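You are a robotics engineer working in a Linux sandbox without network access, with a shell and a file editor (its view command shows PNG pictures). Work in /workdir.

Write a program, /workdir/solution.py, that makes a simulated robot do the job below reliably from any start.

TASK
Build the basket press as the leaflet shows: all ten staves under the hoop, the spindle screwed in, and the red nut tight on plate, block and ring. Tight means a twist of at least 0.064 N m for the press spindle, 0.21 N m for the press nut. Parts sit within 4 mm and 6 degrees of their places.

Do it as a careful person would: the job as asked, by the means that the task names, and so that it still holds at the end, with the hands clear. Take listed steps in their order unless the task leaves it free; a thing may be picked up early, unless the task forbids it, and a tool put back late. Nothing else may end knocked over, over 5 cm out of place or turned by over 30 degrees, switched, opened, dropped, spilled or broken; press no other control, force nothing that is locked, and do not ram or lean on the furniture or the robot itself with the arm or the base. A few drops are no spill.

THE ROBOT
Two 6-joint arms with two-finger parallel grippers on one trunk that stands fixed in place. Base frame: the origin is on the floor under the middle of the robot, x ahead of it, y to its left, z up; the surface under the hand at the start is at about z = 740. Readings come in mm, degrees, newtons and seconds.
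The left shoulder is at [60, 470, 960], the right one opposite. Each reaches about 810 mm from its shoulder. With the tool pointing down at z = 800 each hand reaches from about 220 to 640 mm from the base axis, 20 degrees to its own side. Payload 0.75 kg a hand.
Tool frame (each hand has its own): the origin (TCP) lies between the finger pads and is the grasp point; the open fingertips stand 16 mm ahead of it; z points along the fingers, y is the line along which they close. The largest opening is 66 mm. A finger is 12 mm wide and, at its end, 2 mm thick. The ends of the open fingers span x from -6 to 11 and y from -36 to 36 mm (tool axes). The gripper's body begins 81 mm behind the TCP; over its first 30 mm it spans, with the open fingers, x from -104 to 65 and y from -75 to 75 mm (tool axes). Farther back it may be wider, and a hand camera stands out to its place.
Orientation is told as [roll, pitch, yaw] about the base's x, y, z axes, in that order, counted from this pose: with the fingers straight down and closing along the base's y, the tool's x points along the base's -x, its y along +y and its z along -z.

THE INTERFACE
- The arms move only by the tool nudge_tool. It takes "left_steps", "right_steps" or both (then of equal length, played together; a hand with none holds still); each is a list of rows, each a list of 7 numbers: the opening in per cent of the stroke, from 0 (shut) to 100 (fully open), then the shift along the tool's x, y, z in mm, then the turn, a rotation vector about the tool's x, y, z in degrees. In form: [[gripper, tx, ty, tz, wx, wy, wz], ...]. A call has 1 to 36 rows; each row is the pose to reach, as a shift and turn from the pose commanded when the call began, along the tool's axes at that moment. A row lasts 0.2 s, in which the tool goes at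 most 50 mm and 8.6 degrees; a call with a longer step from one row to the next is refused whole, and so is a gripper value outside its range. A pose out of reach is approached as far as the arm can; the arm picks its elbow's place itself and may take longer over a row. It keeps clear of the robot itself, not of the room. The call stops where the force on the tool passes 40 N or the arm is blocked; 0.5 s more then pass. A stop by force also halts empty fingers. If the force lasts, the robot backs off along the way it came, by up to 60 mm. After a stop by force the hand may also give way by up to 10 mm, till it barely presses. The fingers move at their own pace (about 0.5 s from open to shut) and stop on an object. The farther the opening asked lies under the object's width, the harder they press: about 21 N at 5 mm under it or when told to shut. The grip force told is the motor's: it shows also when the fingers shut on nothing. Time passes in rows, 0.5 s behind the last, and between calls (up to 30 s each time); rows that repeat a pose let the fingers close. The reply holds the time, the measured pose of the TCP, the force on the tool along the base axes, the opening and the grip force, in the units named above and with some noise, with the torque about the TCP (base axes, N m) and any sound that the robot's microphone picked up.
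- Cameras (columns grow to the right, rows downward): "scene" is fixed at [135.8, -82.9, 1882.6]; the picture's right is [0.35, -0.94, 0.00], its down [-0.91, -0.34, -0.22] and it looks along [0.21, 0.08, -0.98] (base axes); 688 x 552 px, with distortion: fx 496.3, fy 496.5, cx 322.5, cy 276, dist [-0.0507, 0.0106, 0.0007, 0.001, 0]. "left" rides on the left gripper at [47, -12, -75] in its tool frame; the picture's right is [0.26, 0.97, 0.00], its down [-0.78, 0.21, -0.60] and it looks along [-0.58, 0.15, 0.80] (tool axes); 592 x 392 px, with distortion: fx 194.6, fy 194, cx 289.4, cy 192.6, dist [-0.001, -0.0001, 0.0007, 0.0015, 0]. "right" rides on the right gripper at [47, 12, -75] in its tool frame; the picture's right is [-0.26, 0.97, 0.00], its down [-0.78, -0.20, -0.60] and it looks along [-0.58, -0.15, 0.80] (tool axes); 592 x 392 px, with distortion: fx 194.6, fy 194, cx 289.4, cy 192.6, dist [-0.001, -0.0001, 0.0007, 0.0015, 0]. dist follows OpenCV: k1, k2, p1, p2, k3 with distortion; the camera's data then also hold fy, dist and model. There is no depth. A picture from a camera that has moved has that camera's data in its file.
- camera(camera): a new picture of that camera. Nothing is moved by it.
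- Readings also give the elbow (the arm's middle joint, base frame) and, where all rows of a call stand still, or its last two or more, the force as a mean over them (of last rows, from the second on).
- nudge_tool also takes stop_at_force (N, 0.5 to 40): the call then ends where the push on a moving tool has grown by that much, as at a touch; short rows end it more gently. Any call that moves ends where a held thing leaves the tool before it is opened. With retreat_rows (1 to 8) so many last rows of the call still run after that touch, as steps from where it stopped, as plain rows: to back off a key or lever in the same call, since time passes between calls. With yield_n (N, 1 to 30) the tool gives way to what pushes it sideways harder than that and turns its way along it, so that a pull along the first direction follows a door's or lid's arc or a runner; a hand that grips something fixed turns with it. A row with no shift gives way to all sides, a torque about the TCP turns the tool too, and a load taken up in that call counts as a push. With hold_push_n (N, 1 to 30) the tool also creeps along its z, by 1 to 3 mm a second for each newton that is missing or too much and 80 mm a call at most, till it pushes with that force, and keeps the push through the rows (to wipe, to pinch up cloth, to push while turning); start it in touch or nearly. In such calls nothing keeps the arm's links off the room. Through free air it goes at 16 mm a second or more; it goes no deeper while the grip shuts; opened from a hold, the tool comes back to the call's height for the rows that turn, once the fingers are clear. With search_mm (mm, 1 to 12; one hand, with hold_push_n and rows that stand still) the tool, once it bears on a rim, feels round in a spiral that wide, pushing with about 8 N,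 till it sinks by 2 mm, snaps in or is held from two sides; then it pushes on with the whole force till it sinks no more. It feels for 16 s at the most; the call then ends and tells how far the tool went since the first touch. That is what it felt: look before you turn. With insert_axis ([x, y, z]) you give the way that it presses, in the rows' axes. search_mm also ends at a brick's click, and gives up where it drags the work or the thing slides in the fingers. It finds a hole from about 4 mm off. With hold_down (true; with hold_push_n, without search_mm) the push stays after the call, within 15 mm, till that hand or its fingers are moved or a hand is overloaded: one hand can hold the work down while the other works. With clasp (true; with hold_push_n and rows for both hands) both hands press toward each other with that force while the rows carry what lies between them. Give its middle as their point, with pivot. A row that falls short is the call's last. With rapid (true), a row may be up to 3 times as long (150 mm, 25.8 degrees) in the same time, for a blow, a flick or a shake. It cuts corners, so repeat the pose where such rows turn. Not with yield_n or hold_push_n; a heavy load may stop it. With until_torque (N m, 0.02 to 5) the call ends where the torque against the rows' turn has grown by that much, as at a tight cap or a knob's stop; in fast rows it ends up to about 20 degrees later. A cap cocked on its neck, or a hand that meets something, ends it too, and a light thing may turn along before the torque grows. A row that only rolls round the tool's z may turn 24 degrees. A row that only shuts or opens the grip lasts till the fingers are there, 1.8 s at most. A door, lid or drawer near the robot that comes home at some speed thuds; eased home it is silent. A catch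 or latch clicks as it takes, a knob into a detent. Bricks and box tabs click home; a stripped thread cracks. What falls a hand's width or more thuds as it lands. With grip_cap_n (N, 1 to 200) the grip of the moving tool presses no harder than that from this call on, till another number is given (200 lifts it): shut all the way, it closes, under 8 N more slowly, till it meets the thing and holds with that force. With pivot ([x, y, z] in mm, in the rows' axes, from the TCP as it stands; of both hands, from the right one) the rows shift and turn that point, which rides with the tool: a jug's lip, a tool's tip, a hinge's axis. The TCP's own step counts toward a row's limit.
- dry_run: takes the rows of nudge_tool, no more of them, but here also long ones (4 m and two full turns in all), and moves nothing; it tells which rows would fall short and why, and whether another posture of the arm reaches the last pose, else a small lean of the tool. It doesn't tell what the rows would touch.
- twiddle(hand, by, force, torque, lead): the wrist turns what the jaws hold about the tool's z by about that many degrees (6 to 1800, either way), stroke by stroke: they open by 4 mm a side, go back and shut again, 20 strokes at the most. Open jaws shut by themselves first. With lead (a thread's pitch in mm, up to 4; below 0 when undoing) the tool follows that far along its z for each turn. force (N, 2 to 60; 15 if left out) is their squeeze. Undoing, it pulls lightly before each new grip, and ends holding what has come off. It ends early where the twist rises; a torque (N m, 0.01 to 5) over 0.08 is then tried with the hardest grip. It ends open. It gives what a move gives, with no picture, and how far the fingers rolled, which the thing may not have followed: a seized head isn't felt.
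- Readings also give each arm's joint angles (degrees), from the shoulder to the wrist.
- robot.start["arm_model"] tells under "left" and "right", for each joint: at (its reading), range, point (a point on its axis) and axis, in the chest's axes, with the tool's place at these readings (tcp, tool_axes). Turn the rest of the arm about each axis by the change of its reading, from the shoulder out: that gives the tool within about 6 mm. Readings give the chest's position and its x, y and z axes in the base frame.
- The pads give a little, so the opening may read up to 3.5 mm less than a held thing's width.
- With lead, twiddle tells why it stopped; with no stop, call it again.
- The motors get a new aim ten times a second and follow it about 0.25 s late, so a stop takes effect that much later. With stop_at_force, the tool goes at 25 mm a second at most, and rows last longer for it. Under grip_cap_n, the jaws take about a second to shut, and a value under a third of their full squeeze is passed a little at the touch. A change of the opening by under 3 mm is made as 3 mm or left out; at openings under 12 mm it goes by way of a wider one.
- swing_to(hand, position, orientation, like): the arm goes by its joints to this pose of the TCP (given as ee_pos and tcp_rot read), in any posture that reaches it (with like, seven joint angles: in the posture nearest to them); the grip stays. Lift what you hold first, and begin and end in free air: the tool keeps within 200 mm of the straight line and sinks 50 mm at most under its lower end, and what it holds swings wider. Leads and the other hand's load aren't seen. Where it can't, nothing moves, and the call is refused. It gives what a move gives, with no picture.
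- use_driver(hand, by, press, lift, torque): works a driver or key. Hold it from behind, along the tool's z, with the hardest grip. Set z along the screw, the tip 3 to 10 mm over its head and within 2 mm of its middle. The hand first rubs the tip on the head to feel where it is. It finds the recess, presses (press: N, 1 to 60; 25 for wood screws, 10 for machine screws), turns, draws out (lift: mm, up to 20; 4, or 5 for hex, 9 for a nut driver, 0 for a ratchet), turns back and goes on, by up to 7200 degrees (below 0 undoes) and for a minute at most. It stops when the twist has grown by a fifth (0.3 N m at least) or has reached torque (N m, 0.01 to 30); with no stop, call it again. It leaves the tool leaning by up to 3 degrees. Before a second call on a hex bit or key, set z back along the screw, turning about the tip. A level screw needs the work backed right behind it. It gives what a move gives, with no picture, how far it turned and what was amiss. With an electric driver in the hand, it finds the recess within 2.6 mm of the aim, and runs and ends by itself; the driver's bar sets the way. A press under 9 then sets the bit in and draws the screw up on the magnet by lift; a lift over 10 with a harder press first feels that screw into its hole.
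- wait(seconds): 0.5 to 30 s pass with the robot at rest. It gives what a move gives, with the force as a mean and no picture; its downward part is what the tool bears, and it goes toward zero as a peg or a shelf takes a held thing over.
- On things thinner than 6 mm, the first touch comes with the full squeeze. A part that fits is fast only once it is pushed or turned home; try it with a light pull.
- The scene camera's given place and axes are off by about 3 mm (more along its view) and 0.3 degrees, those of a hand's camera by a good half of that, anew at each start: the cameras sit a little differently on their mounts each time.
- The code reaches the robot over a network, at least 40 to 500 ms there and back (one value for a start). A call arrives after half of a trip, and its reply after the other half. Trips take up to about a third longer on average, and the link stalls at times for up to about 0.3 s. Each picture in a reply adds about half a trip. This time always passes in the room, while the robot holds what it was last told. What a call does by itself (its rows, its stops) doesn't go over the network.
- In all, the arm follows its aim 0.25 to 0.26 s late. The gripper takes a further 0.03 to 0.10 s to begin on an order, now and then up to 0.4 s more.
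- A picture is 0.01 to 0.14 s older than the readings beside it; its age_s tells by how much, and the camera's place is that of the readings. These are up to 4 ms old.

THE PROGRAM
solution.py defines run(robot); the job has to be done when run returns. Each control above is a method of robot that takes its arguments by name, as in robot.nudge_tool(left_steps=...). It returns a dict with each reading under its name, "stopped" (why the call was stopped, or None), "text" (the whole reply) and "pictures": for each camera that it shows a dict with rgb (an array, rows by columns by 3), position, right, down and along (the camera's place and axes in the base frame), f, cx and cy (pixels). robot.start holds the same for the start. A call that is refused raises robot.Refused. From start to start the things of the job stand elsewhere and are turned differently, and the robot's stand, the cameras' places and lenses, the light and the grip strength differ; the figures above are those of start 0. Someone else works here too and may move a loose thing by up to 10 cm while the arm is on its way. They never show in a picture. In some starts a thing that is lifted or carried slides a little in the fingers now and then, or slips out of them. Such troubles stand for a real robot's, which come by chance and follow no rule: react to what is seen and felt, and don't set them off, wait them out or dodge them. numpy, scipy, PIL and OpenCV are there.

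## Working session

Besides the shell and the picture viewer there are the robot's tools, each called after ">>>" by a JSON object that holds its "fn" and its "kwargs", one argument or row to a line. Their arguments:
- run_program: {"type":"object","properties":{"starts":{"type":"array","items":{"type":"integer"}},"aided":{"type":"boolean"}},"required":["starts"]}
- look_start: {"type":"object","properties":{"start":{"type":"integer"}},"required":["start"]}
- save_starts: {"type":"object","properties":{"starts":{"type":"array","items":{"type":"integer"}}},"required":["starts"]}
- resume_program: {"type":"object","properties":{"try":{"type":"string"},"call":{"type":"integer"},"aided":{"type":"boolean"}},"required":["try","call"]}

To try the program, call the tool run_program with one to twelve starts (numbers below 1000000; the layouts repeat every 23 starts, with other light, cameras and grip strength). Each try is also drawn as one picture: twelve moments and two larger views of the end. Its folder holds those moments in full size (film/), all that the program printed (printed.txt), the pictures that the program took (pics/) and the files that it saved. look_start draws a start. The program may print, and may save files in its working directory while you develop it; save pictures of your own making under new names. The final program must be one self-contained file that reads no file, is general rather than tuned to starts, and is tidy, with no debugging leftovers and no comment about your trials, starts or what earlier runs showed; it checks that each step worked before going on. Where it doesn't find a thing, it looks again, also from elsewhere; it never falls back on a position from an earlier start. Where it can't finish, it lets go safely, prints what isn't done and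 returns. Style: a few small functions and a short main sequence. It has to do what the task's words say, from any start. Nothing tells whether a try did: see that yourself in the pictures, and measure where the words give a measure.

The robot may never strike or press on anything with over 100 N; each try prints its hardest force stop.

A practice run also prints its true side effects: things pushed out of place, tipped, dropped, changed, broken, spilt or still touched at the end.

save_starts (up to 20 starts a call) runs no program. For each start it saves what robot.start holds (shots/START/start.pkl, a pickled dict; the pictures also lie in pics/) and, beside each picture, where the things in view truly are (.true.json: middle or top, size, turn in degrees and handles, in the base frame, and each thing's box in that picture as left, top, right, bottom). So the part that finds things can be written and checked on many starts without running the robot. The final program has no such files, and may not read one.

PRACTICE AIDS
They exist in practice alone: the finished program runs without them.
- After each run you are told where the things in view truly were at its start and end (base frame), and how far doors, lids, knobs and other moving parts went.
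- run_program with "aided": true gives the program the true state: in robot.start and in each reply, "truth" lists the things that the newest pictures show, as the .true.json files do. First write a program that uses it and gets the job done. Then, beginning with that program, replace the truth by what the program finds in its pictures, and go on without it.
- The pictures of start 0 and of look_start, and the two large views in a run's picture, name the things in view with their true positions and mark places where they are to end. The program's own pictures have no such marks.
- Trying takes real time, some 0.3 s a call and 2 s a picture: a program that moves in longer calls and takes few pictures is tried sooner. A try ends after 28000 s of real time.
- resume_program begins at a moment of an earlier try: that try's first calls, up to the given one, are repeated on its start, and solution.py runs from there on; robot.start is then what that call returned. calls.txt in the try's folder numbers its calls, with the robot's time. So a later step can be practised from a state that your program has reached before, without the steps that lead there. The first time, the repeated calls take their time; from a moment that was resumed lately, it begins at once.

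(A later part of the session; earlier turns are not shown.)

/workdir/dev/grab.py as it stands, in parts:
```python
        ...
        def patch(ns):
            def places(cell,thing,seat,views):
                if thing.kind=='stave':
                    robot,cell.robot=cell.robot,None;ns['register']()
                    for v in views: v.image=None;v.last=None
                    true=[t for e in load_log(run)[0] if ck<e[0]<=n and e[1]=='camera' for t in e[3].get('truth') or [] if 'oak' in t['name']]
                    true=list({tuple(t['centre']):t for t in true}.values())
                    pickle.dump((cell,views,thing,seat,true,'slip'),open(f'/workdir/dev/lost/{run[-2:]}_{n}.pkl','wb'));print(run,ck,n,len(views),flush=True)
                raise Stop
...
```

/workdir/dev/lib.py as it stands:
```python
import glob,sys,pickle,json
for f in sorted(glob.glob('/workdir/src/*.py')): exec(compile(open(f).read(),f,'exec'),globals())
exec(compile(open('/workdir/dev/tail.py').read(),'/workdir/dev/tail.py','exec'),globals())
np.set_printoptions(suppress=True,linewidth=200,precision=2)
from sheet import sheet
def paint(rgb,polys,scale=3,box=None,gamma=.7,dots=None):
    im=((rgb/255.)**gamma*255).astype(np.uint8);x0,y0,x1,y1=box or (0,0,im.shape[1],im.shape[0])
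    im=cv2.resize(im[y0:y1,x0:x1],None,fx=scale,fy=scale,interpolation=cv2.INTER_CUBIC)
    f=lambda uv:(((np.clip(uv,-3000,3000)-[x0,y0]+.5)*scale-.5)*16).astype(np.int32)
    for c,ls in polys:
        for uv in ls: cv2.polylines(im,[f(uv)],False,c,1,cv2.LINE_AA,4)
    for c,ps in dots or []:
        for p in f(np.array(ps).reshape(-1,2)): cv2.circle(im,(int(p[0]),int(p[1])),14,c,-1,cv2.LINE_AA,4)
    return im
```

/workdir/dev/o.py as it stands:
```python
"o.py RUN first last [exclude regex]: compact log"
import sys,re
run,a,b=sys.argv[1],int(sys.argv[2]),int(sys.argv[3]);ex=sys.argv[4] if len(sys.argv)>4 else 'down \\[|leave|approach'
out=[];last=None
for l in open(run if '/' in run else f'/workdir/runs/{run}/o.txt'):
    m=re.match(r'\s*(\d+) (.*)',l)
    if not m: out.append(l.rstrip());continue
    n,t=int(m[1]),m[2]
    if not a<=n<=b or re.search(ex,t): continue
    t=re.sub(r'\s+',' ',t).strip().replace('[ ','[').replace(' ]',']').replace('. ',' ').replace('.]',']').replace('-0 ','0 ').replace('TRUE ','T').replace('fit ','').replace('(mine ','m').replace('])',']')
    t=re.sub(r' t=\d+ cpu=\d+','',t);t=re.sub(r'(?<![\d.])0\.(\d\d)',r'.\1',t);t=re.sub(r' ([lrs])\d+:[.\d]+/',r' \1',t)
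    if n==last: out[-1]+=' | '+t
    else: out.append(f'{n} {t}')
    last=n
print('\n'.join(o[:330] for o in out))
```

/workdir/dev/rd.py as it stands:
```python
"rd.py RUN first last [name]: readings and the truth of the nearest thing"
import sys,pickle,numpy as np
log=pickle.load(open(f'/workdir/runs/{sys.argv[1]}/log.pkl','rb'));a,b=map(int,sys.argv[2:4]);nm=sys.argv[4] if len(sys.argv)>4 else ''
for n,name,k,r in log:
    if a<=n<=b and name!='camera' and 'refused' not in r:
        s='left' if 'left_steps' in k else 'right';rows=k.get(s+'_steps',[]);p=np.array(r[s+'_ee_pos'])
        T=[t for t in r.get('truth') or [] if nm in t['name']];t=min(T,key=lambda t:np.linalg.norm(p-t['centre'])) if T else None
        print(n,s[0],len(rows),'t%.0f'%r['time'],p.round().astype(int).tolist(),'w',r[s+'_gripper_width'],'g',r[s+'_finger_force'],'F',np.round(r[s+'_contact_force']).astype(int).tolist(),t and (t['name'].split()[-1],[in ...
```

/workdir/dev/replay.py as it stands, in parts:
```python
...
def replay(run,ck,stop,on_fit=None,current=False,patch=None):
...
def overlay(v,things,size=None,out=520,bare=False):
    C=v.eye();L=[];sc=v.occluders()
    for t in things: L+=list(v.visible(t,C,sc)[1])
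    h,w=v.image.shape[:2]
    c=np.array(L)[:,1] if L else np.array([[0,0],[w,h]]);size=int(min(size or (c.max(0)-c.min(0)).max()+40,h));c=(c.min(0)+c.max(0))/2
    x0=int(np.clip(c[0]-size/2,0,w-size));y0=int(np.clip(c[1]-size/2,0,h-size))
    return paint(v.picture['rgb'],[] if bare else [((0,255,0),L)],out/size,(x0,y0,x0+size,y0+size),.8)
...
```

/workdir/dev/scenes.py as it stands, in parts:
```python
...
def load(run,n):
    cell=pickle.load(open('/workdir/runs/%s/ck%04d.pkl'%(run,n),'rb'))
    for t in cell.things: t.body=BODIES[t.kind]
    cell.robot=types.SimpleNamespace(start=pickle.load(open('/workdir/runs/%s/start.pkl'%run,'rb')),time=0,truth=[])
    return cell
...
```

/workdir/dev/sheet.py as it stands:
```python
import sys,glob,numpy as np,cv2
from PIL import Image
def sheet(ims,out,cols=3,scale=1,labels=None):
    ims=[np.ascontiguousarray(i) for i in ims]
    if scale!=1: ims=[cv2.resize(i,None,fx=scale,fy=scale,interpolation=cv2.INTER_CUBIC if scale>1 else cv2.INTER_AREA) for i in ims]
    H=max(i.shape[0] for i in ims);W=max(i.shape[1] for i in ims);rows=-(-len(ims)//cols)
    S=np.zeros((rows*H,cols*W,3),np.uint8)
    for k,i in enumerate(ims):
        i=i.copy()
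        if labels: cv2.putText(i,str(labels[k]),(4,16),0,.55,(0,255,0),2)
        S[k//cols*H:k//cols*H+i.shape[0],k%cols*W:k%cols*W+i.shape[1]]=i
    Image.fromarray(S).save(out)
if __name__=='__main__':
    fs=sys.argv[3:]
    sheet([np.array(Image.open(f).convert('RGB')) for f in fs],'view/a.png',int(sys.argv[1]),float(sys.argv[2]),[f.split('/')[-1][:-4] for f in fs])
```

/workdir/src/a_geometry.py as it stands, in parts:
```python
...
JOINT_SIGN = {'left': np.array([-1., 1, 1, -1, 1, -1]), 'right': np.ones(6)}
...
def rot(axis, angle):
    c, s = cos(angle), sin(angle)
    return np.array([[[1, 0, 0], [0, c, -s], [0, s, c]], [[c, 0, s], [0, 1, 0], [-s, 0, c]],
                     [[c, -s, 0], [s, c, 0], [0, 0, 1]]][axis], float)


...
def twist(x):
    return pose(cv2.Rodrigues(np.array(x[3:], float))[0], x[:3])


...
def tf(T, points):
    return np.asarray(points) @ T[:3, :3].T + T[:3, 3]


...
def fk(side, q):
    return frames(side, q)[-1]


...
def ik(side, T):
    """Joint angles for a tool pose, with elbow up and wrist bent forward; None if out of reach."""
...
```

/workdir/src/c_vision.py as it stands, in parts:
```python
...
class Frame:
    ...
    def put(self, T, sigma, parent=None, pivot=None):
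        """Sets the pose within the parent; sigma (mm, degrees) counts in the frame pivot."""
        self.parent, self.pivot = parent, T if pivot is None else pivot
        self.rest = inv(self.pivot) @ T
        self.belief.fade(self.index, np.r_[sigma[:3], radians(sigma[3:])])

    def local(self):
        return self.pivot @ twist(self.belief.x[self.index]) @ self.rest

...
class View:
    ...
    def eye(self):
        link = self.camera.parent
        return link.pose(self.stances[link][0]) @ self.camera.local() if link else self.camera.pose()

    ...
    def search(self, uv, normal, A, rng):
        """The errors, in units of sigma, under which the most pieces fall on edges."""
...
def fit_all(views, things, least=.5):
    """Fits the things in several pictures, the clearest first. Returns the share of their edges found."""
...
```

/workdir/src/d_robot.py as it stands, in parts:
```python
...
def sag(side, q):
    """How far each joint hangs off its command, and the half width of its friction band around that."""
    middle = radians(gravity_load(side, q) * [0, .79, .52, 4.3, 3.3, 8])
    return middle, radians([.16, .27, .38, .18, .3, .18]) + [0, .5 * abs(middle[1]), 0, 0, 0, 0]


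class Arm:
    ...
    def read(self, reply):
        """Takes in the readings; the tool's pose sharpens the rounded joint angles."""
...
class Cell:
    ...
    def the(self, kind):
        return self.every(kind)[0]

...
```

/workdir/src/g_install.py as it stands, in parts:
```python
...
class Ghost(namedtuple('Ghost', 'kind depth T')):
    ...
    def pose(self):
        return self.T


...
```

View /workdir/runs/044_start56/film.png

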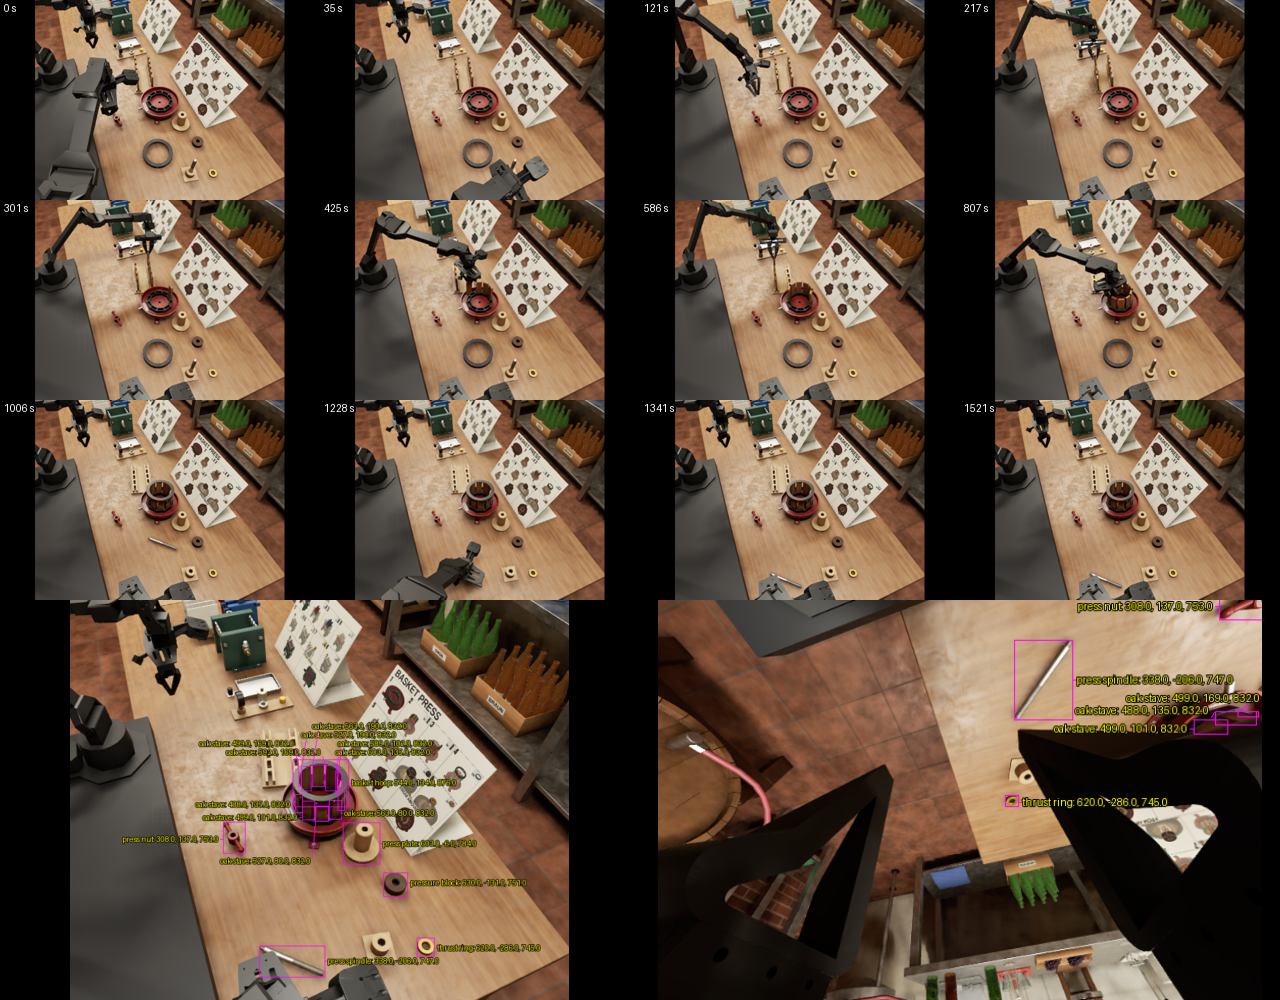

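```bash
cd /workdir && export OMP_NUM_THREADS=1 OPENBLAS_NUM_THREADS=1 && python3 dev/o.py 044_start59 478 660 'down \[' | cut -c1-300; python3 dev/rd.py 044_start59 494 526
```

```text
483 base 11 .51* .53 .52 r230 l249 | hoop 1 .78* r80 | hoop 1 .70* l100 | align [-4.5 -2.5 -9.9 0 1.4 0.6]
487 base 11 .49* .52 .55 r247 l256 | hoop 1 .81* r80 | hoop 1 .71* l103 | align [0.2 0.4 1.5 0.2 1.8 0.3]
494 wiggled [1.2 -3.5 2.9 -0.6 -0.3 0.3] [4.7 3.6 1.3]
496 base 11 .49* .57* r178 l209 | hoop 1 .80* r81 | hoop 1 .65* l103 | height 4.2 owed 0.0
500 leave right [0.8 -21.1 45.3]
503 base 11 .59* .60 r258 l209 | guess hoop .37* .67* | placed [-1.6 4.7 -3.9 -0.1 0.1 -0] | TROUBLE the hoop is not in its place
508 hoop 1 .80* l138 | plan hoop L7/w16/t20/z21/d2 to seat
509 approach left [0 0 50]
511 base 12 .81* l294
513 base 12 .76* l292
518 gripped 15.4 miss [0.1 -0.2 0.6] [-0.2 0.8 -0.5]
519 leave left [0 0 36]
521 hoop 1 .81* l58 | in hand [-1.3 -0.1 0.8 0.2 1.2 -0.4] | approach left [0 0 12]
522 REPLY nudge_tool stopped in row 10 (left hand): the force on the tool passed its limit at 40 N (the readings are from after the stop); the commanded pose is now the measured one [] | TROUBLE stopped in row 10 (left hand): the force on the tool passed its limit at 40 N (the readings are from afte
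523 leave left [-11.3 0.4 34.2]
530 base 19 .56* .52 r391
533 base 19 .63* .65 r607
535 base 19 .48* .50 .53 r648
539 base 19 .53* .51 .52 l902
541 base 19 .45* .46 .47 l477
543 base 19 .51* .53 .52 l722
544 guess hoop .73* | searched .73 base [534.5 34.5 875.7] [0 0 1] | STEP ['centring the hoop'] | STEP ['starting the spindle'] | plan spindle R6/w13/t50/z136/d0 to seat
545 approach right [13.6 -35.9 32.1]
548 base 17 .55* .53 .61 r125 | holder 2 .79* r62
550 base 17 .51* .50 .58 r101 | holder 2 .79* r66
554 gripped 12.6 miss [-0.2 -0.3 -0.2] [0.3 -0.3 -0.4]
555 leave right [0 0 36]
557 spindle 1 .90* r45 | in hand [1.3 0.2 0.5 0.5 0.6 -0.6]
562 base 18 .60* .61 r599 l344 | spindle 1 .65* .61 l49 | shown [-0.2 0 1.2 1.2 1.2 -1.5]
563 approach right [0 0 12]
566 base 12 .56* .55 r346 | spindle 1 .72* r49
571 base 12 .66* .65 r381 l298 | spindle 1 .45* .58* l14 | align [-3.7 0.5 -3.8 0 1 0.2]
575 base 12 .63* .63 r387 l297 | spindle 1 .52* .42 .44 l13 | align [-0.8 0.7 -0.6 -0.5 1 0]
584 pulled [-2.8 -0.5 17.1] [-2.6 -5.3 -1.9]
588 base 12 .69* .68 r381 l301 | spindle 1 .45* .48 .57* l16 | align [1.7 3.5 -3.9 1.4 -1.6 0.2]
594 base 12 .66* .64 r377 l300 | spindle 1 .29* .55* .39 l18 | align [-4.9 1.8 -0.2 0.5 2 0.1]
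599 base 12 .67* .67 r391 l300 | spindle 1 .48* .45 .45 l15 | align [-0.5 1.9 0.9 -0.2 1.7 0.3]
607 pulled [-2.7 -1.5 16.9] [-4.3 -5.8 -1.8]
611 base 12 .67* .68 r382 l303 | spindle 1 .65* .55 l15 | align [-1.6 0.3 -3.6 0 -0.4 0.2]
616 base 12 .68* .67 r355 l301 | spindle 1 .40* .45 .45 l15 | align [-0.2 -0.6 0 0.4 -0.1 0]
624 pulled [-1.5 -1.9 18.6] [-4.6 -6.5 -1.5]
628 base 12 .69* .68 r383 l305 | spindle 1 .50* .45 .48 l16 | align [-2.5 1.3 -3.7 0.3 -0.2 0.3]
633 base 12 .68* .67 r375 l303 | spindle 1 .52* .52 .48 l16 | align [0.9 1.7 0.4 0.4 0 -0]
644 pulled [-1.3 -0.5 0.7] [11.6 9 -13.2]
646 leave right [-78.7 4.5 13.9]
649 base 12 .75* r350 l305 | guess spindle .60* .60 | placed [0 -0.1 0 0 0 0] | STEP ['screwing the spindle in'] | strokes left 100 L0/w13/t40/z137
653 approach left [-25.5 19.5 38.3]
655 base 13 .63* .62 l392
657 base 13 .61* .66 l432
494 r 19 t994 [585, -24, 894] w 15.1 g 33.4 F [5, 4, 1] None 
497 r 2 t997 [584, -24, 894] w 15.1 g 33.4 F [6, 6, 0] None 
498 r 2 t998 [582, -24, 894] w 15.1 g 32.9 F [2, 1, -1] None 
499 r 2 t999 [579, -20, 894] w 15.1 g 32.5 F [3, 3, -2] None 
500 r 3 t1001 [579, -20, 894] w 26.2 g 0.1 F [1, 0, -2] None 
501 r 4 t1002 [579, -42, 934] w 26.2 g 0.0 F [5, 6, -1] None 
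504 l 32 t1011 [271, 401, 1091] w 65.5 g 0.0 F [2, 0, 2] None 
505 r 34 t1019 [270, -400, 1089] w 26.2 g 0.0 F [2, 0, 1] None 
506 r 3 t1020 [269, -400, 1088] w 66.0 g 0.0 F [1, 0, -1] None 
507 l 28 t1028 [530, 104, 976] w 65.5 g 0.0 F [-4, 2, -1] None 
509 l 3 t1032 [531, 104, 977] w 25.6 g 0.1 F [-2, 1, 0] None 
510 l 18 t1037 [577, 77, 945] w 25.6 g 0.0 F [2, -1, 1] None 
512 l 3 t1039 [576, 78, 918] w 25.6 g 0.0 F [7, -6, 1] None 
514 l 2 t1040 [575, 78, 916] w 25.6 g 0.1 F [8, -6, 0] None 
515 l 5 t1042 [576, 78, 907] w 25.6 g 0.1 F [7, -5, 0] None 
516 l 2 t1043 [575, 78, 904] w 25.6 g 0.0 F [5, -5, 0] None 
517 l 5 t1045 [576, 78, 893] w 25.6 g 0.1 F [6, -4, 0] None 
518 l 3 t1046 [576, 78, 893] w 15.4 g 32.9 F [3, -2, 0] None 
519 l 10 t1049 [575, 81, 922] w 15.4 g 32.8 F [-5, 4, -4] None 
520 l 3 t1050 [574, 82, 951] w 15.4 g 32.9 F [-6, 6, -5] None 
522 l 10 t1054 [552, 86, 896] w 15.4 g 33.1 F [-6, 5, -2] None stopped in row 10 (left hand): the force on the tool passed 
523 l 3 t1055 [553, 86, 899] w 25.3 g 0.1 F [-6, 6, -1] None 
524 l 3 t1057 [543, 88, 926] w 25.3 g 0.1 F [0, -1, -2] None 
525 l 36 t1065 [271, 398, 1087] w 25.3 g 0.0 F [2, 0, 1] None 
526 l 3 t1066 [270, 398, 1087] w 65.2 g 0.0 F [3, 0, 1] None 
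```

```bash
cd /workdir && export OMP_NUM_THREADS=1 OPENBLAS_NUM_THREADS=1 && cat > dev/y3.py <<'E'
from scenes import *
run,n=sys.argv[1],int(sys.argv[2])
log=pickle.load(open(f'/workdir/runs/{run}/log.pkl','rb'))
for m,name,k,r in log:
    if n-2<=m<=n+1 and name!='camera':
        s='left' if 'left_steps' in k else 'right'
        print(m,s,r[s+'_ee_pos'],r[s+'_tcp_rot'],r[s+'_joint angles'],r[s+'_wrist_torque'])
        if m==n:
            print(np.array(k[s+'_steps']).round(1));print(r['text'][:600])
E
python3 dev/y3.py 044_start59 522; grep -n "force" runs/044_start59/printed.txt | head; grep -n "^ *52[12]" runs/044_start59/calls.txt | cut -c1-200
```

```text
520 left [573.8, 81.6, 951.0] [-0.6, -22.2, -34.3] [37.3, 51.0, 0.0, 32.7, -0.6, 74.2, 2.9] [0.08, -0.2, 0.0]
522 left [551.6, 85.9, 896.3] [0.1, -20.9, -5.7] [41.9, 49.4, 0.0, 45.8, -13.2, 68.3, 39.3] [-0.04, -0.03, -0.06]
[[  0.   -3.1  -0.6 -10.3  -1.3  -1.9  -3.5]
 [  0.   -2.9  -1.6  -9.7  -2.5  -2.6  -7.1]
 [  0.   -2.6  -2.7  -9.3  -3.7  -3.4 -10.7]
 [  0.    1.   -3.9  -8.9  -4.9  -3.4 -14.4]
 [  0.    4.9  -5.   -8.6  -6.2  -3.4 -18.1]
 [  0.    8.9  -6.1  -8.4  -7.4  -3.6 -21.7]
 [  0.   16.8  -7.4  -8.3  -8.8  -2.8 -25.5]
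 [  0.   22.8  -9.1  -8.3 -10.1  -2.7 -29.2]
 [  0.   28.9 -10.7  -8.5 -11.4  -2.6 -32.8]
 [  0.   35.  -12.1  -8.8 -12.7  -2.8 -36.5]]
time: 1053.7
left_ee_pos: [551.6, 85.9, 896.3]
left_tcp_rot: [0.1, -20.9, -5.7]
left_contact_force: [-6.1, 5.4, -2.0]
left_wrist_torque: [-0.04, -0.03, -0.06]
left_gripper_width: 15.4
left_finger_force: 33.1
left_joint angles: [41.9, 49.4, 0.0, 45.8, -13.2, 68.3, 39.3]
left_elbow: [258.0, 292.0, 1109.9]
right_ee_pos: [268.1, -400.9, 1088.8]
right_tcp_rot: [-0.1, 0.4, -0.3]
right_contact_force: [-0.1, -0.4, 0.9]
right_wrist_torque: [-0.01, 0.05, -0.04]
right_gripper_width: 66.0
right_finger_force: 0.2
right_joint angles: [18.3, -25.9, 0.0, 109.7, 0.1, 96.7, 18.5]
right_elbow: [-13.9, -494.0, 12
523 left [553.3, 85.7, 898.6] [-0.1, -21.1, -5.4] [41.8, 49.5, 0.0, 45.3, -13.1, 68.5, 39.3] [-0.07, -0.03, 0.0]
2:Trouble with the hoop: stopped in row 10 (left hand): the force on the tool passed its limit at 40 N (the readings are from after the stop); the commanded pose is now the measured one.
521:521 1050.6 s camera
522:522 1053.7 s nudge_tool
```

```bash
cd /workdir && export OMP_NUM_THREADS=1 OPENBLAS_NUM_THREADS=1 && grep -n "REPLY.*40 N" runs/04[0-4]*/o.txt runs/03[5-9]*/o.txt | cut -c1-110; cat > dev/y4.py <<'E'
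from scenes import *
def show(run,n):
    log=pickle.load(open(f'/workdir/runs/{run}/log.pkl','rb'));prev=None
    for m,name,k,r in log:
        if name=='camera' or 'refused' in r: continue
        s='left' if 'left_steps' in k else 'right'
        if m==n:
            q=radians(np.delete(prev[s+'_joint angles'],2))*JOINT_SIGN[s];aim=q-sag(s,q)[0];T=fk(s,aim)
            print(run,n,'before',prev[s+'_ee_pos'],np.degrees(q),prev[s+'_contact_force'],prev[s+'_wrist_torque'])
            for row in k[s+'_steps']:
                P=T@twist(np.r_[row[1:4],radians(row[4:])]);a=ik(s,P);print('   ',P[:3,3],None if a is None else np.degrees(a))
            print('after',r[s+'_ee_pos'],np.degrees(radians(np.delete(r[s+'_joint angles'],2))*JOINT_SIGN[s]),r[s+'_contact_force'],r['stopped'][:20], r['time']-prev['time'])
        prev=r
for a in sys.argv[1:]: show(a.split(':')[0],int(a.split(':')[1]))
E
python3 dev/y4.py 044_start59:522 $(for s in 53 58; do echo 044_start$s:$(grep "REPLY.*40 N" runs/044_start$s/o.txt | head -1 | awk '{print $1}'); done)
```

```text
runs/044_start53/o.txt:637: 850   REPLY nudge_tool stopped in row 2 (left hand): the force on the tool passed 
runs/044_start58/o.txt:703: 956   REPLY nudge_tool stopped in row 3 (left hand): the force on the tool passed 
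runs/044_start59/o.txt:428: 522   REPLY nudge_tool stopped in row 10 (left hand): the force on the tool passed
runs/035_start26/o.txt:799:1028   REPLY nudge_tool stopped in row 1 (left hand): the force on the tool passed 
runs/035_start39/o.txt:840:1168   REPLY nudge_tool stopped in row 1 (right hand): the force on the tool passed
044_start59 522 before [573.8, 81.6, 951.0] [-37.3  51.   32.7   0.6  74.2  -2.9] [-5.6, 5.9, -4.7] [0.08, -0.2, 0.0]
    [573.48  80.69 980.7 ] [-37.87  46.78  35.93   2.4   71.35  -7.45]
    [572.91  79.86 980.11] [-38.46  46.12  37.45   4.14  70.06 -12.23]
    [572.2   79.   979.66] [-39.05  45.46  38.98   5.88  68.78 -17.  ]
    [569.01  79.76 977.81] [-39.66  44.79  40.56   7.58  68.37 -21.93]
    [565.48  80.79 975.9 ] [-40.28  44.11  42.15   9.26  68.08 -26.88]
    [561.9   81.9  974.12] [-40.89  43.43  43.75  10.95  67.79 -31.82]
    [555.3   84.8  970.79] [-41.52  42.72  45.4   12.39  68.52 -36.76]
    [549.78  86.53 968.33] [-42.15  42.02  47.05  13.79  68.71 -41.69]
    [544.25  88.4  966.02] [-42.78  41.31  48.72  15.19  68.9  -46.62]
    [538.73  90.41 963.85] [-43.41  40.6   50.38  16.59  69.09 -51.55]
after [551.6, 85.9, 896.3] [-41.9  49.4  45.8  13.2  68.3 -39.3] [-6.1, 5.4, -2.0] stopped in row 10 (l 3.2999999999999545
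044_start53 850 before [545.1, 40.4, 934.6] [-44.2  45.9  47.1  10.   60.1 -22. ] [7.9, -6.1, 1.9] [-0.01, 0.1, 0.03]
    [546.74  38.87 953.23] [-44.2   44.49  46.85  10.12  59.67 -22.05]
    [547.11  39.22 951.93] [-44.15  44.51  47.07  10.11  59.43 -22.04]
after [545.6, 40.2, 933.4] [-44.2  45.9  47.5  10.1  59.4 -21.8] [4.3, -5.1, -1.2] stopped in row 2 (le 1.2000000000000455
044_start58 956 before [553.1, -0.3, 930.9] [-49.2  45.1  56.8  32.   38.9 -44. ] [-1.9, 3.5, -0.2] [0.04, 0.0, 0.03]
    [555.38  -2.16 951.75] [-49.2   43.79  56.28  32.2   38.65 -44.04]
    [553.95  -0.33 952.14] [-49.19  43.17  57.34  32.49  38.27 -44.41]
    [553.88  -0.31 949.94] [-49.19  43.26  57.6   32.74  37.97 -44.72]
after [554.7, -0.6, 929.6] [-49.1  45.2  57.3  32.3  37.8 -44. ] [2.3, -2.3, 0.2] stopped in row 3 (le 1.3999999999998636
```

```bash
cd /workdir && export OMP_NUM_THREADS=1 OPENBLAS_NUM_THREADS=1 && cat > dev/y5.py <<'E'
import pickle,sys
for a in sys.argv[1:]:
    run,n=a.split(':');n=int(n)
    log=pickle.load(open(f'/workdir/runs/{run}/log.pkl','rb'))
    for m,name,k,r in log:
        if m==n: print(run,[l for l in r['text'].split('\n') if not l.startswith(('left','right','chest'))],[k for k in r if not k.startswith(('left','right','chest'))])
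E
python3 dev/y5.py 044_start59:522 044_start53:850 044_start58:956; python3 dev/o.py 044_start53 836 880 'xxx' | cut -c1-250;  python3 dev/rd.py 044_start53 840 856; python3 dev/o.py 044_start58 946 962 'xxx' | cut -c1-250; python3 dev/rd.py 044_start58 948 960
```

```text
044_start59 ['time: 1053.7', 'stops so far: 1, the hardest at 40 N', 'stopped in row 10 (left hand): the force on the tool passed its limit at 40 N (the readings are from after the stop); the commanded pose is now the measured one'] ['stopped', 'text', 'time', 'stops so far', 'stopped in row 10 (left hand)', 'pictures']
044_start53 ['time: 1780.4', 'stops so far: 1, the hardest at 40 N', 'stopped in row 2 (left hand): the force on the tool passed its limit at 40 N (the readings are from after the stop); the commanded pose is now the measured one'] ['stopped', 'text', 'time', 'stops so far', 'stopped in row 2 (left hand)', 'pictures']
044_start58 ['time: 1831.6', 'stops so far: 1, the hardest at 40 N', 'stopped in row 3 (left hand): the force on the tool passed its limit at 40 N (the readings are from after the stop); the commanded pose is now the measured one'] ['stopped', 'text', 'time', 'stops so far', 'stopped in row 3 (left hand)', 'pictures']
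837 nut 1 .81* l65 | in hand [-1 0.1 -1.1 0 -1 0.2] | approach left [0 0 12]
839 base 16 .66* .68 l330 | nut 1 .73* l65
844 base 16 .62* .62 l327 r223 | nut 1 .74* l65 | nut 1 .20* r10 | align [-0.2 -1 -1.6 -0.1 0.2 -0.3]
848 down [-0.1 0.3 5.6] 0.0 [5.2 -4.4 -1.1]
849 down [0.8 -0.1 1.3] 0.7 [7.9 -6.1 1.9]
850 REPLY nudge_tool stopped in row 2 (left hand): the force on the tool passed its limit at 40 N (the readings are from after the stop); the commanded pose is now the measured one [] | TROUBLE stopped in row 2 (left hand): the force on the tool pass
851 leave left [0 0 36]
859 base 19 .60* .65 r197
862 base 19 .53* .59 .56 r728
864 base 19 .62* .62 r339
867 base 19 .62* .63 l614
870 base 19 .58* .59 l592
873 base 19 .66* .70 l357
874 guess nut .46* .49 .45 .49 .47 .50 .47 .59* .50 | searched .59 base [547.1 36.8 927.1] [0 0 1] | STEP ['tightening the nut'] | crank left [-41.6 40]
875 approach left [0 0 6]
878 base 16 .65* .71 l111 | guess nut .79* | entry 218 height 11.1
840 l 1 t1763 [545, 40, 953] w 28.2 g 33.2 F [7, -5, -1] None 
841 r 21 t1769 [437, -192, 1203] w 66.0 g 0.1 F [-4, -2, -2] None 
842 l 1 t1770 [543, 40, 942] w 28.2 g 32.9 F [7, -6, -1] None 
845 l 2 t1774 [544, 42, 944] w 28.2 g 33.0 F [-2, 1, -4] None 
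846 l 2 t1775 [545, 40, 946] w 28.2 g 33.1 F [4, -4, 0] None 
847 l 2 t1776 [544, 40, 945] w 28.2 g 32.8 F [5, -5, -1] None 
848 l 3 t1778 [544, 41, 939] w 28.2 g 32.9 F [5, -4, -1] None 
849 l 3 t1779 [545, 40, 935] w 28.2 g 33.0 F [8, -6, 2] None 
850 l 2 t1780 [546, 40, 933] w 28.2 g 32.8 F [4, -5, -1] None stopped in row 2 (left hand): the force on the tool passed i
851 l 3 t1782 [546, 40, 933] w 38.1 g 0.0 F [4, -4, 0] None 
852 l 3 t1784 [545, 39, 972] w 38.1 g 0.0 F [-6, 6, -2] None 
853 l 36 t1792 [269, 400, 1092] w 38.1 g 0.1 F [2, -1, 1] None 
854 l 3 t1794 [268, 400, 1092] w 66.0 g 0.1 F [2, -2, 2] None 
855 r 22 t1799 [267, -401, 1093] w 66.0 g 0.2 F [1, 1, 2] None 
948 base 16 .79* l324 r224 | nut 1 .75* l56 | nut 1 .44* r13 | align [-1.1 -1.1 0.1 0.1 0.8 -0.6]
952 down [-0.2 -0.2 13.7] 0.0 [1.7 -2.1 -2]
953 down [-1.5 1 5.5] 0.0 [3.1 -3.3 -0.8]
954 down [-0.4 0.1 3.6] 3.1 [2.9 -2.3 0.4]
955 down [-0.1 -0.2 2.7] 6.8 [-1.9 3.5 -0.2]
956 REPLY nudge_tool stopped in row 3 (left hand): the force on the tool passed its limit at 40 N (the readings are from after the stop); the commanded pose is now the measured one [] | TROUBLE stopped in row 3 (left hand): the force on the tool pass
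957 leave left [0 0 36]
949 l 2 t1823 [552, -2, 937] w 28.1 g 31.5 F [-4, 4, -2] None 
950 l 2 t1824 [554, 0, 938] w 28.1 g 31.4 F [-3, 3, -2] None 
951 l 2 t1825 [554, -2, 943] w 28.1 g 32.1 F [-4, 5, -2] None 
952 l 2 t1826 [553, -1, 942] w 28.1 g 32.0 F [2, -2, -2] None 
953 l 3 t1828 [552, 0, 934] w 28.1 g 31.8 F [3, -3, -1] None 
954 l 3 t1829 [553, 0, 932] w 28.1 g 32.0 F [3, -2, 0] None 
955 l 3 t1830 [553, 0, 931] w 28.1 g 32.3 F [-2, 4, 0] None 
956 l 3 t1832 [555, -1, 930] w 28.1 g 31.8 F [2, -2, 0] None stopped in row 3 (left hand): the force on the tool passed i
957 l 3 t1833 [554, -1, 929] w 38.2 g 0.2 F [1, 0, 0] None 
958 l 3 t1834 [553, 0, 961] w 38.2 g 0.1 F [1, -2, -2] None 
959 l 35 t1842 [267, 397, 1095] w 38.2 g 0.0 F [2, -1, 1] None 
960 l 3 t1844 [266, 397, 1094] w 65.9 g 0.1 F [2, 0, 0] None 
```

```bash
cd /workdir && export OMP_NUM_THREADS=1 OPENBLAS_NUM_THREADS=1 && cat > dev/y6.py <<'E'
from scenes import *
import glob,os
for d in sorted(glob.glob('/workdir/runs/03[4-9]_*')+glob.glob('/workdir/runs/044_*')):
    run=os.path.basename(d)
    if not os.path.exists(d+'/o.txt'): continue
    L=open(d+'/o.txt').read()
    m=re.search(r"(\d+) STEP \['starting the spindle'\]",L)
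    if not m: continue
    n=int(m[1]);ck=sorted(glob.glob(d+'/ck*.pkl'))
    try:
        a=load(run,n).the('hoop').local()[:2,3];b=load(run,int(ck[-1][-8:-4])).the('hoop').local()[:2,3]
    except Exception as e: print(run,'x');continue
    log=pickle.load(open(d+'/log.pkl','rb'));tr=[];base=None
    for k,name,_,r in log:
        for t in r.get('truth') or []:
            if 'base' in t['name']: base=np.array(t['centre'][:2])
            if 'spindle' in t['name'] and 'holder' not in t['name'] and abs(t['centre'][2]-845)<1: ax=np.array(t['centre'][:2])
            if 'hoop' in t['name'] and k>=n-4: tr.append(np.array(t['centre'][:2]))
    print(run[:3],run[9:],'est',a.round(1),b.round(1),*(['true',tr[0]-ax,tr[-1]-ax] if tr else []))
E
python3 dev/y6.py 2>&1 | tail -50
```

```text
037 24 est [ 0.1 -1. ] [-0.5 -0.9] true [0. 0.] [-1. -1.]
037 25 est [ 1.2 -1.3] [ 1.4 -1.6] true [-1. -3.] [ 1. -2.]
037 27 est [ 0.4 -0. ] [-1.1 -0. ] true [-1.  0.] [-1.  0.]
037 28 est [ 0.6 -0. ] [0.6 0. ] true [1. 0.] [0. 0.]
037 29 est [ 1.5 -0.3] [ 1.2 -0.3] true [1. 0.] [1. 0.]
037 32 est [-0.6 -0. ] [-0.9 -0.4] true [0. 0.] [-1.  0.]
037 34 est [0.1 1. ] [-0.3  1.3] true [-1.  1.] [0. 1.]
037 35 est [-0.5  1.4] [-0.8  0.8] true [-2.  1.] [-1.  1.]
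044 46 est [0.9 1.1] [0.5 0.9]
044 48 est [0.5 0.6] [-0.  -0.4]
044 49 est [ 0.8 -0.6] [0.3 0.3]
044 51 est [-1.2  1.7] [-1.1  1. ]
044 52 est [ 1. -0.] [0.2 0.1]
044 53 est [0.4 0.5] [0.8 0. ]
044 55 est [ 1.  -0.1] [ 0.7 -1.3]
044 56 est [-0.7 -0.8] [-1.8 -0.3]
044 58 est [-0.1  1.7] [-0.3  1.4]
044 59 est [-1.1 -1.4] [-3.3 -1.4]
```

```bash
cd /workdir && cat dev/replay.py dev/ws.py | cut -c1-220; ls dev/lost; grep -l "searched.*spindle\|guess spindle.*searched" runs/*/o.txt; grep -c "" /dev/null; grep -h "TROUBLE.*spindle" runs/*/o.txt | sed 's/^ *[0-9]* //; s/ t=.*//' | sort | uniq -c
```

```text
"""Replays a logged try offline. replay(run, ck, stop) -> module namespace, cell; hooks: on_fit(ns,cell,views,things,share)"""
import sys,os,glob,pickle,re,numpy as np,cv2
from PIL import Image
sys.path.insert(0,'/workdir/dev')
from sheet import sheet
class Stop(BaseException): pass
class Refused(Exception): pass
def load_log(run):
    log=pickle.load(open(f'/workdir/runs/{run}/log.pkl','rb'))
    pngs=[f for f in sorted(glob.glob(f'/workdir/runs/{run}/pics/*.png'),key=lambda f:int(os.path.basename(f).split('_')[0])) if not os.path.basename(f).startswith('000')]
    cams=[e for e in log if e[1]=='camera']
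    files=dict(zip([e[0] for e in cams][::-1],pngs[::-1]))
    return log,files
class Replay:
    Refused=Refused
    def __init__(s,run,ck,stop):
        s.log,s.files=load_log(run);s.stop=stop
        s.start=pickle.load(open(f'/workdir/runs/{run}/start.pkl','rb'))
        s.i=next(i for i,e in enumerate(s.log) if e[0]>ck or 'refused' in e[3] and e[0]==ck)
    def __getattr__(s,name):
        if name=='adopt': raise AttributeError
        def call(**k):
            if s.i>=len(s.log): raise Stop
            n,nm,kw,r=s.log[s.i]
            if n>s.stop: raise Stop
            if nm!=name: print('DIVERGED at',n,nm,name);raise Stop
            s.i+=1
            if 'refused' in r: raise Refused(r['refused'])
            r=dict(r)
            if name=='camera': r['pictures']={c:{**p,'rgb':np.array(Image.open(s.files[n]).convert('RGB'))} for c,p in r['pictures'].items()}
            return r
        return call
def replay(run,ck,stop,on_fit=None,current=False,patch=None):
    os.makedirs('/tmp/replay',exist_ok=True);os.chdir('/tmp/replay')
    if current:
        import build;src=build.source()
    else: src=open(f'/workdir/runs/{run}/solution.py').read()
    src=re.sub(r'\nRESUME = .*','\nRESUME = %r'%((run,ck),) if ck else '\nRESUME = None',src)
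    if not os.path.exists(f'/workdir/runs/{run}/ck%04d.pkl'%ck): print('no checkpoint')
    ns={'__name__':'prog'};exec(compile(src,'solution.py','exec'),ns);box=[]
    res=ns['resumed']
    def resumed(c,u):
        c,u=res(c,u);box.append(c);return c,u
    ns['resumed']=resumed;ns['mark']=lambda *a:''
    if on_fit:
        refit=ns['refit']
        def hooked(views,things,*a,**k):
            share=refit(views,things,*a,**k);on_fit(ns,box[0],views,things,share);return share
        ns['refit']=hooked
    if patch: patch(ns)
    ns['Log'].save=lambda s:None
    try: ns['run'](Replay(run,ck,stop))
    except Stop: pass
    os.chdir('/workdir')
    return ns,box[0]
def paint(rgb,polys,scale=3,box=None,gamma=.7,dots=None):
    im=((rgb/255.)**gamma*255).astype(np.uint8);x0,y0,x1,y1=box or (0,0,im.shape[1],im.shape[0])
    im=cv2.resize(im[y0:y1,x0:x1],None,fx=scale,fy=scale,interpolation=cv2.INTER_CUBIC)
    f=lambda uv:(((np.clip(uv,-3000,3000)-[x0,y0]+.5)*scale-.5)*16).astype(np.int32)
    for c,ls in polys:
        for uv in ls: cv2.polylines(im,[f(uv)],False,c,1,cv2.LINE_AA,4)
    return im
def overlay(v,things,size=None,out=520,bare=False):
    C=v.eye();L=[];sc=v.occluders()
    for t in things: L+=list(v.visible(t,C,sc)[1])
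    h,w=v.image.shape[:2]
    c=np.array(L)[:,1] if L else np.array([[0,0],[w,h]]);size=int(min(size or (c.max(0)-c.min(0)).max()+40,h));c=(c.min(0)+c.max(0))/2
    x0=int(np.clip(c[0]-size/2,0,w-size));y0=int(np.clip(c[1]-size/2,0,h-size))
    return paint(v.picture['rgb'],[] if bare else [((0,255,0),L)],out/size,(x0,y0,x0+size,y0+size),.8)
if __name__=='__main__':
    "replay.py RUN kind|all calls... : overlays after the fits"
    run,kind,calls=sys.argv[1],sys.argv[2],[int(a) for a in sys.argv[3:]]
    ck=int(os.environ.get("CK",-1));ck=ck if ck>=0 else max(int(f[-8:-4]) for f in glob.glob(f'/workdir/runs/{run}/ck*.pkl') if int(f[-8:-4])<min(calls))
    ims={}
    def on_fit(ns,cell,views,things,share):
        for v in views:
            if v.tag[1] in calls and kind in ('all',things[0].kind):
                ims[v.tag[1]]=overlay(v,cell.things if kind=='all' else things,size=int(os.environ.get('SIZE',0)),out=int(os.environ.get('OUT',520)))
    replay(run,ck,max(calls)+1,on_fit)
    sheet(list(ims.values()),'/workdir/view/a.png',min(3,len(ims)),labels=list(ims))
"search benchmark: ws.py k n [filter]"
from w0 import *
FILES=sorted(glob.glob('/workdir/dev/lost/*.pkl'))+FILES
def name(f): return f[-15:-4].replace('/drop0',':').split('/')[-1]
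def load(f):
    cell,views,thing,seat,lost,mode=loaddrop(f)
    if mode!='slip':
        for t in cell.things: t.lost_at=None
        thing.lost_at=np.r_[seat[:2],780];seat=None
        if not hasattr(cell,'fences'): cell.fences=[]
    for t in cell.things: t.body=BODIES[t.kind]
    return cell,views,thing,seat,lost
if __name__=='__main__':
  k,n=map(int,sys.argv[1:3]);lib.say=lambda *a:None
  for f in [f for f in FILES if len(sys.argv)<4 or any(a in name(f) for a in sys.argv[3:])][k::n]:
    cell,views,thing,seat,lost=load(f);t0=time.time();out=[];b=cell.belief;x,P=b.x,b.P
    if not any(l[2]>8 for l in lost): continue
    thing.put(NOWHERE,ON_TABLE);x,P=b.x,b.P
    for T in islice(toppled(cell,thing,views),6):
        b.x,b.P=x,P;thing.put(T@pose(p=-thing.body.middle),(2.5,2.5,.5,.3,.3,2),None,pose(p=T[:3,3]));s=fit_all(views,[thing]);c2=thing.middle()
        l=min(lost,key=lambda l:norm(c2-l[0]));d=norm(c2-l[0])
        out.append('%.0f/%.0f'%(100*thing.merit,100*s)+('*%.0f'%d if d<9 else '~' if d<40 else 'L' if c2[0]>690 else ''));thing.put(NOWHERE,ON_TABLE)
    print(name(f),[l[2] for l in lost if l[2]>8],' '.join(out),'%.0fs'%(time.time()-t0),flush=True)
25_490.pkl
36_165.pkl
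36_300.pkl
36_453.pkl
36_552.pkl
36_85.pkl
37_249.pkl
37_427.pkl
40_339.pkl
40_481.pkl
40_533.pkl
41_162.pkl
41_331.pkl
41_551.pkl
42_78.pkl
43_266.pkl
43_302.pkl
43_371.pkl
43_422.pkl
43_74.pkl
0
      5 TROUBLE neither hand can bring the spindle to its place
      6 TROUBLE the fingers missed the spindle
      1 TROUBLE the spindle is not in its place
      1 TROUBLE the spindle is not where it was
      1 TROUBLE the spindle slipped from the fingers
```

```bash
cd /workdir && export OMP_NUM_THREADS=1 OPENBLAS_NUM_THREADS=1 && cat > dev/y7.py <<'E'
from replay import *
import numpy as np
G=[]
def patch(ns):
    g=ns['guess']
    def hooked(views,thing,places,*a):
        s=g(views,thing,places,*a)
        if thing.kind=='spindle' and len(views)>3:
            ns['register']();cell=BOX[0];r,cell.robot=cell.robot,None
            pickle.dump((cell,views),open('/tmp/sp%d.pkl'%len(G),'wb'));cell.robot=r;G.append(1);print('saved',s,thing.pose()[:3,2])
        return s
    ns['guess']=hooked
    res=ns['resumed']
    def resumed(c,u):
        c,u=res(c,u);BOX.append(c);return c,u
    ns['resumed']=resumed
BOX=[]
replay('044_start56',432,574,None,False,patch)
E
time python3 dev/y7.py
```

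```text
Trouble with starting the spindle: no free way for the right arm.
saved 0.5934065934065934 [-0.7  0.7 -0. ]
saved 0.6240208877284595 [ 0.7 -0.7  0. ]
saved 0.6451612903225806 [ 0.7 -0.7  0. ]
saved 0.6551724137931034 [ 0.7 -0.7  0. ]
Trouble with starting the spindle: neither hand can bring the spindle to its place.
real	2m37.815s
user	2m37.153s
sys	0m0.616s
```

```bash
cd /workdir && export OMP_NUM_THREADS=1 OPENBLAS_NUM_THREADS=1 && cat > dev/y8.py <<'E'
from scenes import *
from replay import overlay
import lib
ims=[]
for i in range(4):
    cell,views=pickle.load(open('/tmp/sp%d.pkl'%i,'rb'));t=cell.the('spindle');b=cell.belief;x,P=b.x,b.P;T=t.pose()
    if T[0,2]<0: T=T@pose(rot(0,pi),(0,0,146))
    out=[]
    for F in (np.eye(4),pose(rot(0,pi),(0,0,146))):
        for dz in (-3,0,3):
            b.x,b.P=x,P;A=T@F@pose(p=(0,0,dz));t.put(A,(1,1,2,.3,.3,1),None,pose(p=tf(A,t.body.middle)))
            s=fit_all(views,[t]);out.append('%.2f'%s)
        out.append('|')
    print(*out)
    if i in(1,3):
        b.x,b.P=x,P;t.put(T,(1,1,2,.3,.3,1),None,pose(p=tf(T,t.body.middle)));fit_all(views,[t])
        ims+=[overlay(v,[t],out=400,bare=True) for v in views[1::2]]
sheet(ims,'/workdir/view/a.png',3)
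E
python3 dev/y8.py
```

```text
0.62 0.61 0.59 | 0.59 0.63 0.54 |
0.60 0.59 0.63 | 0.61 0.62 0.57 |
0.64 0.63 0.61 | 0.56 0.54 0.58 |
0.64 0.68 0.66 | 0.58 0.62 0.61 |
```

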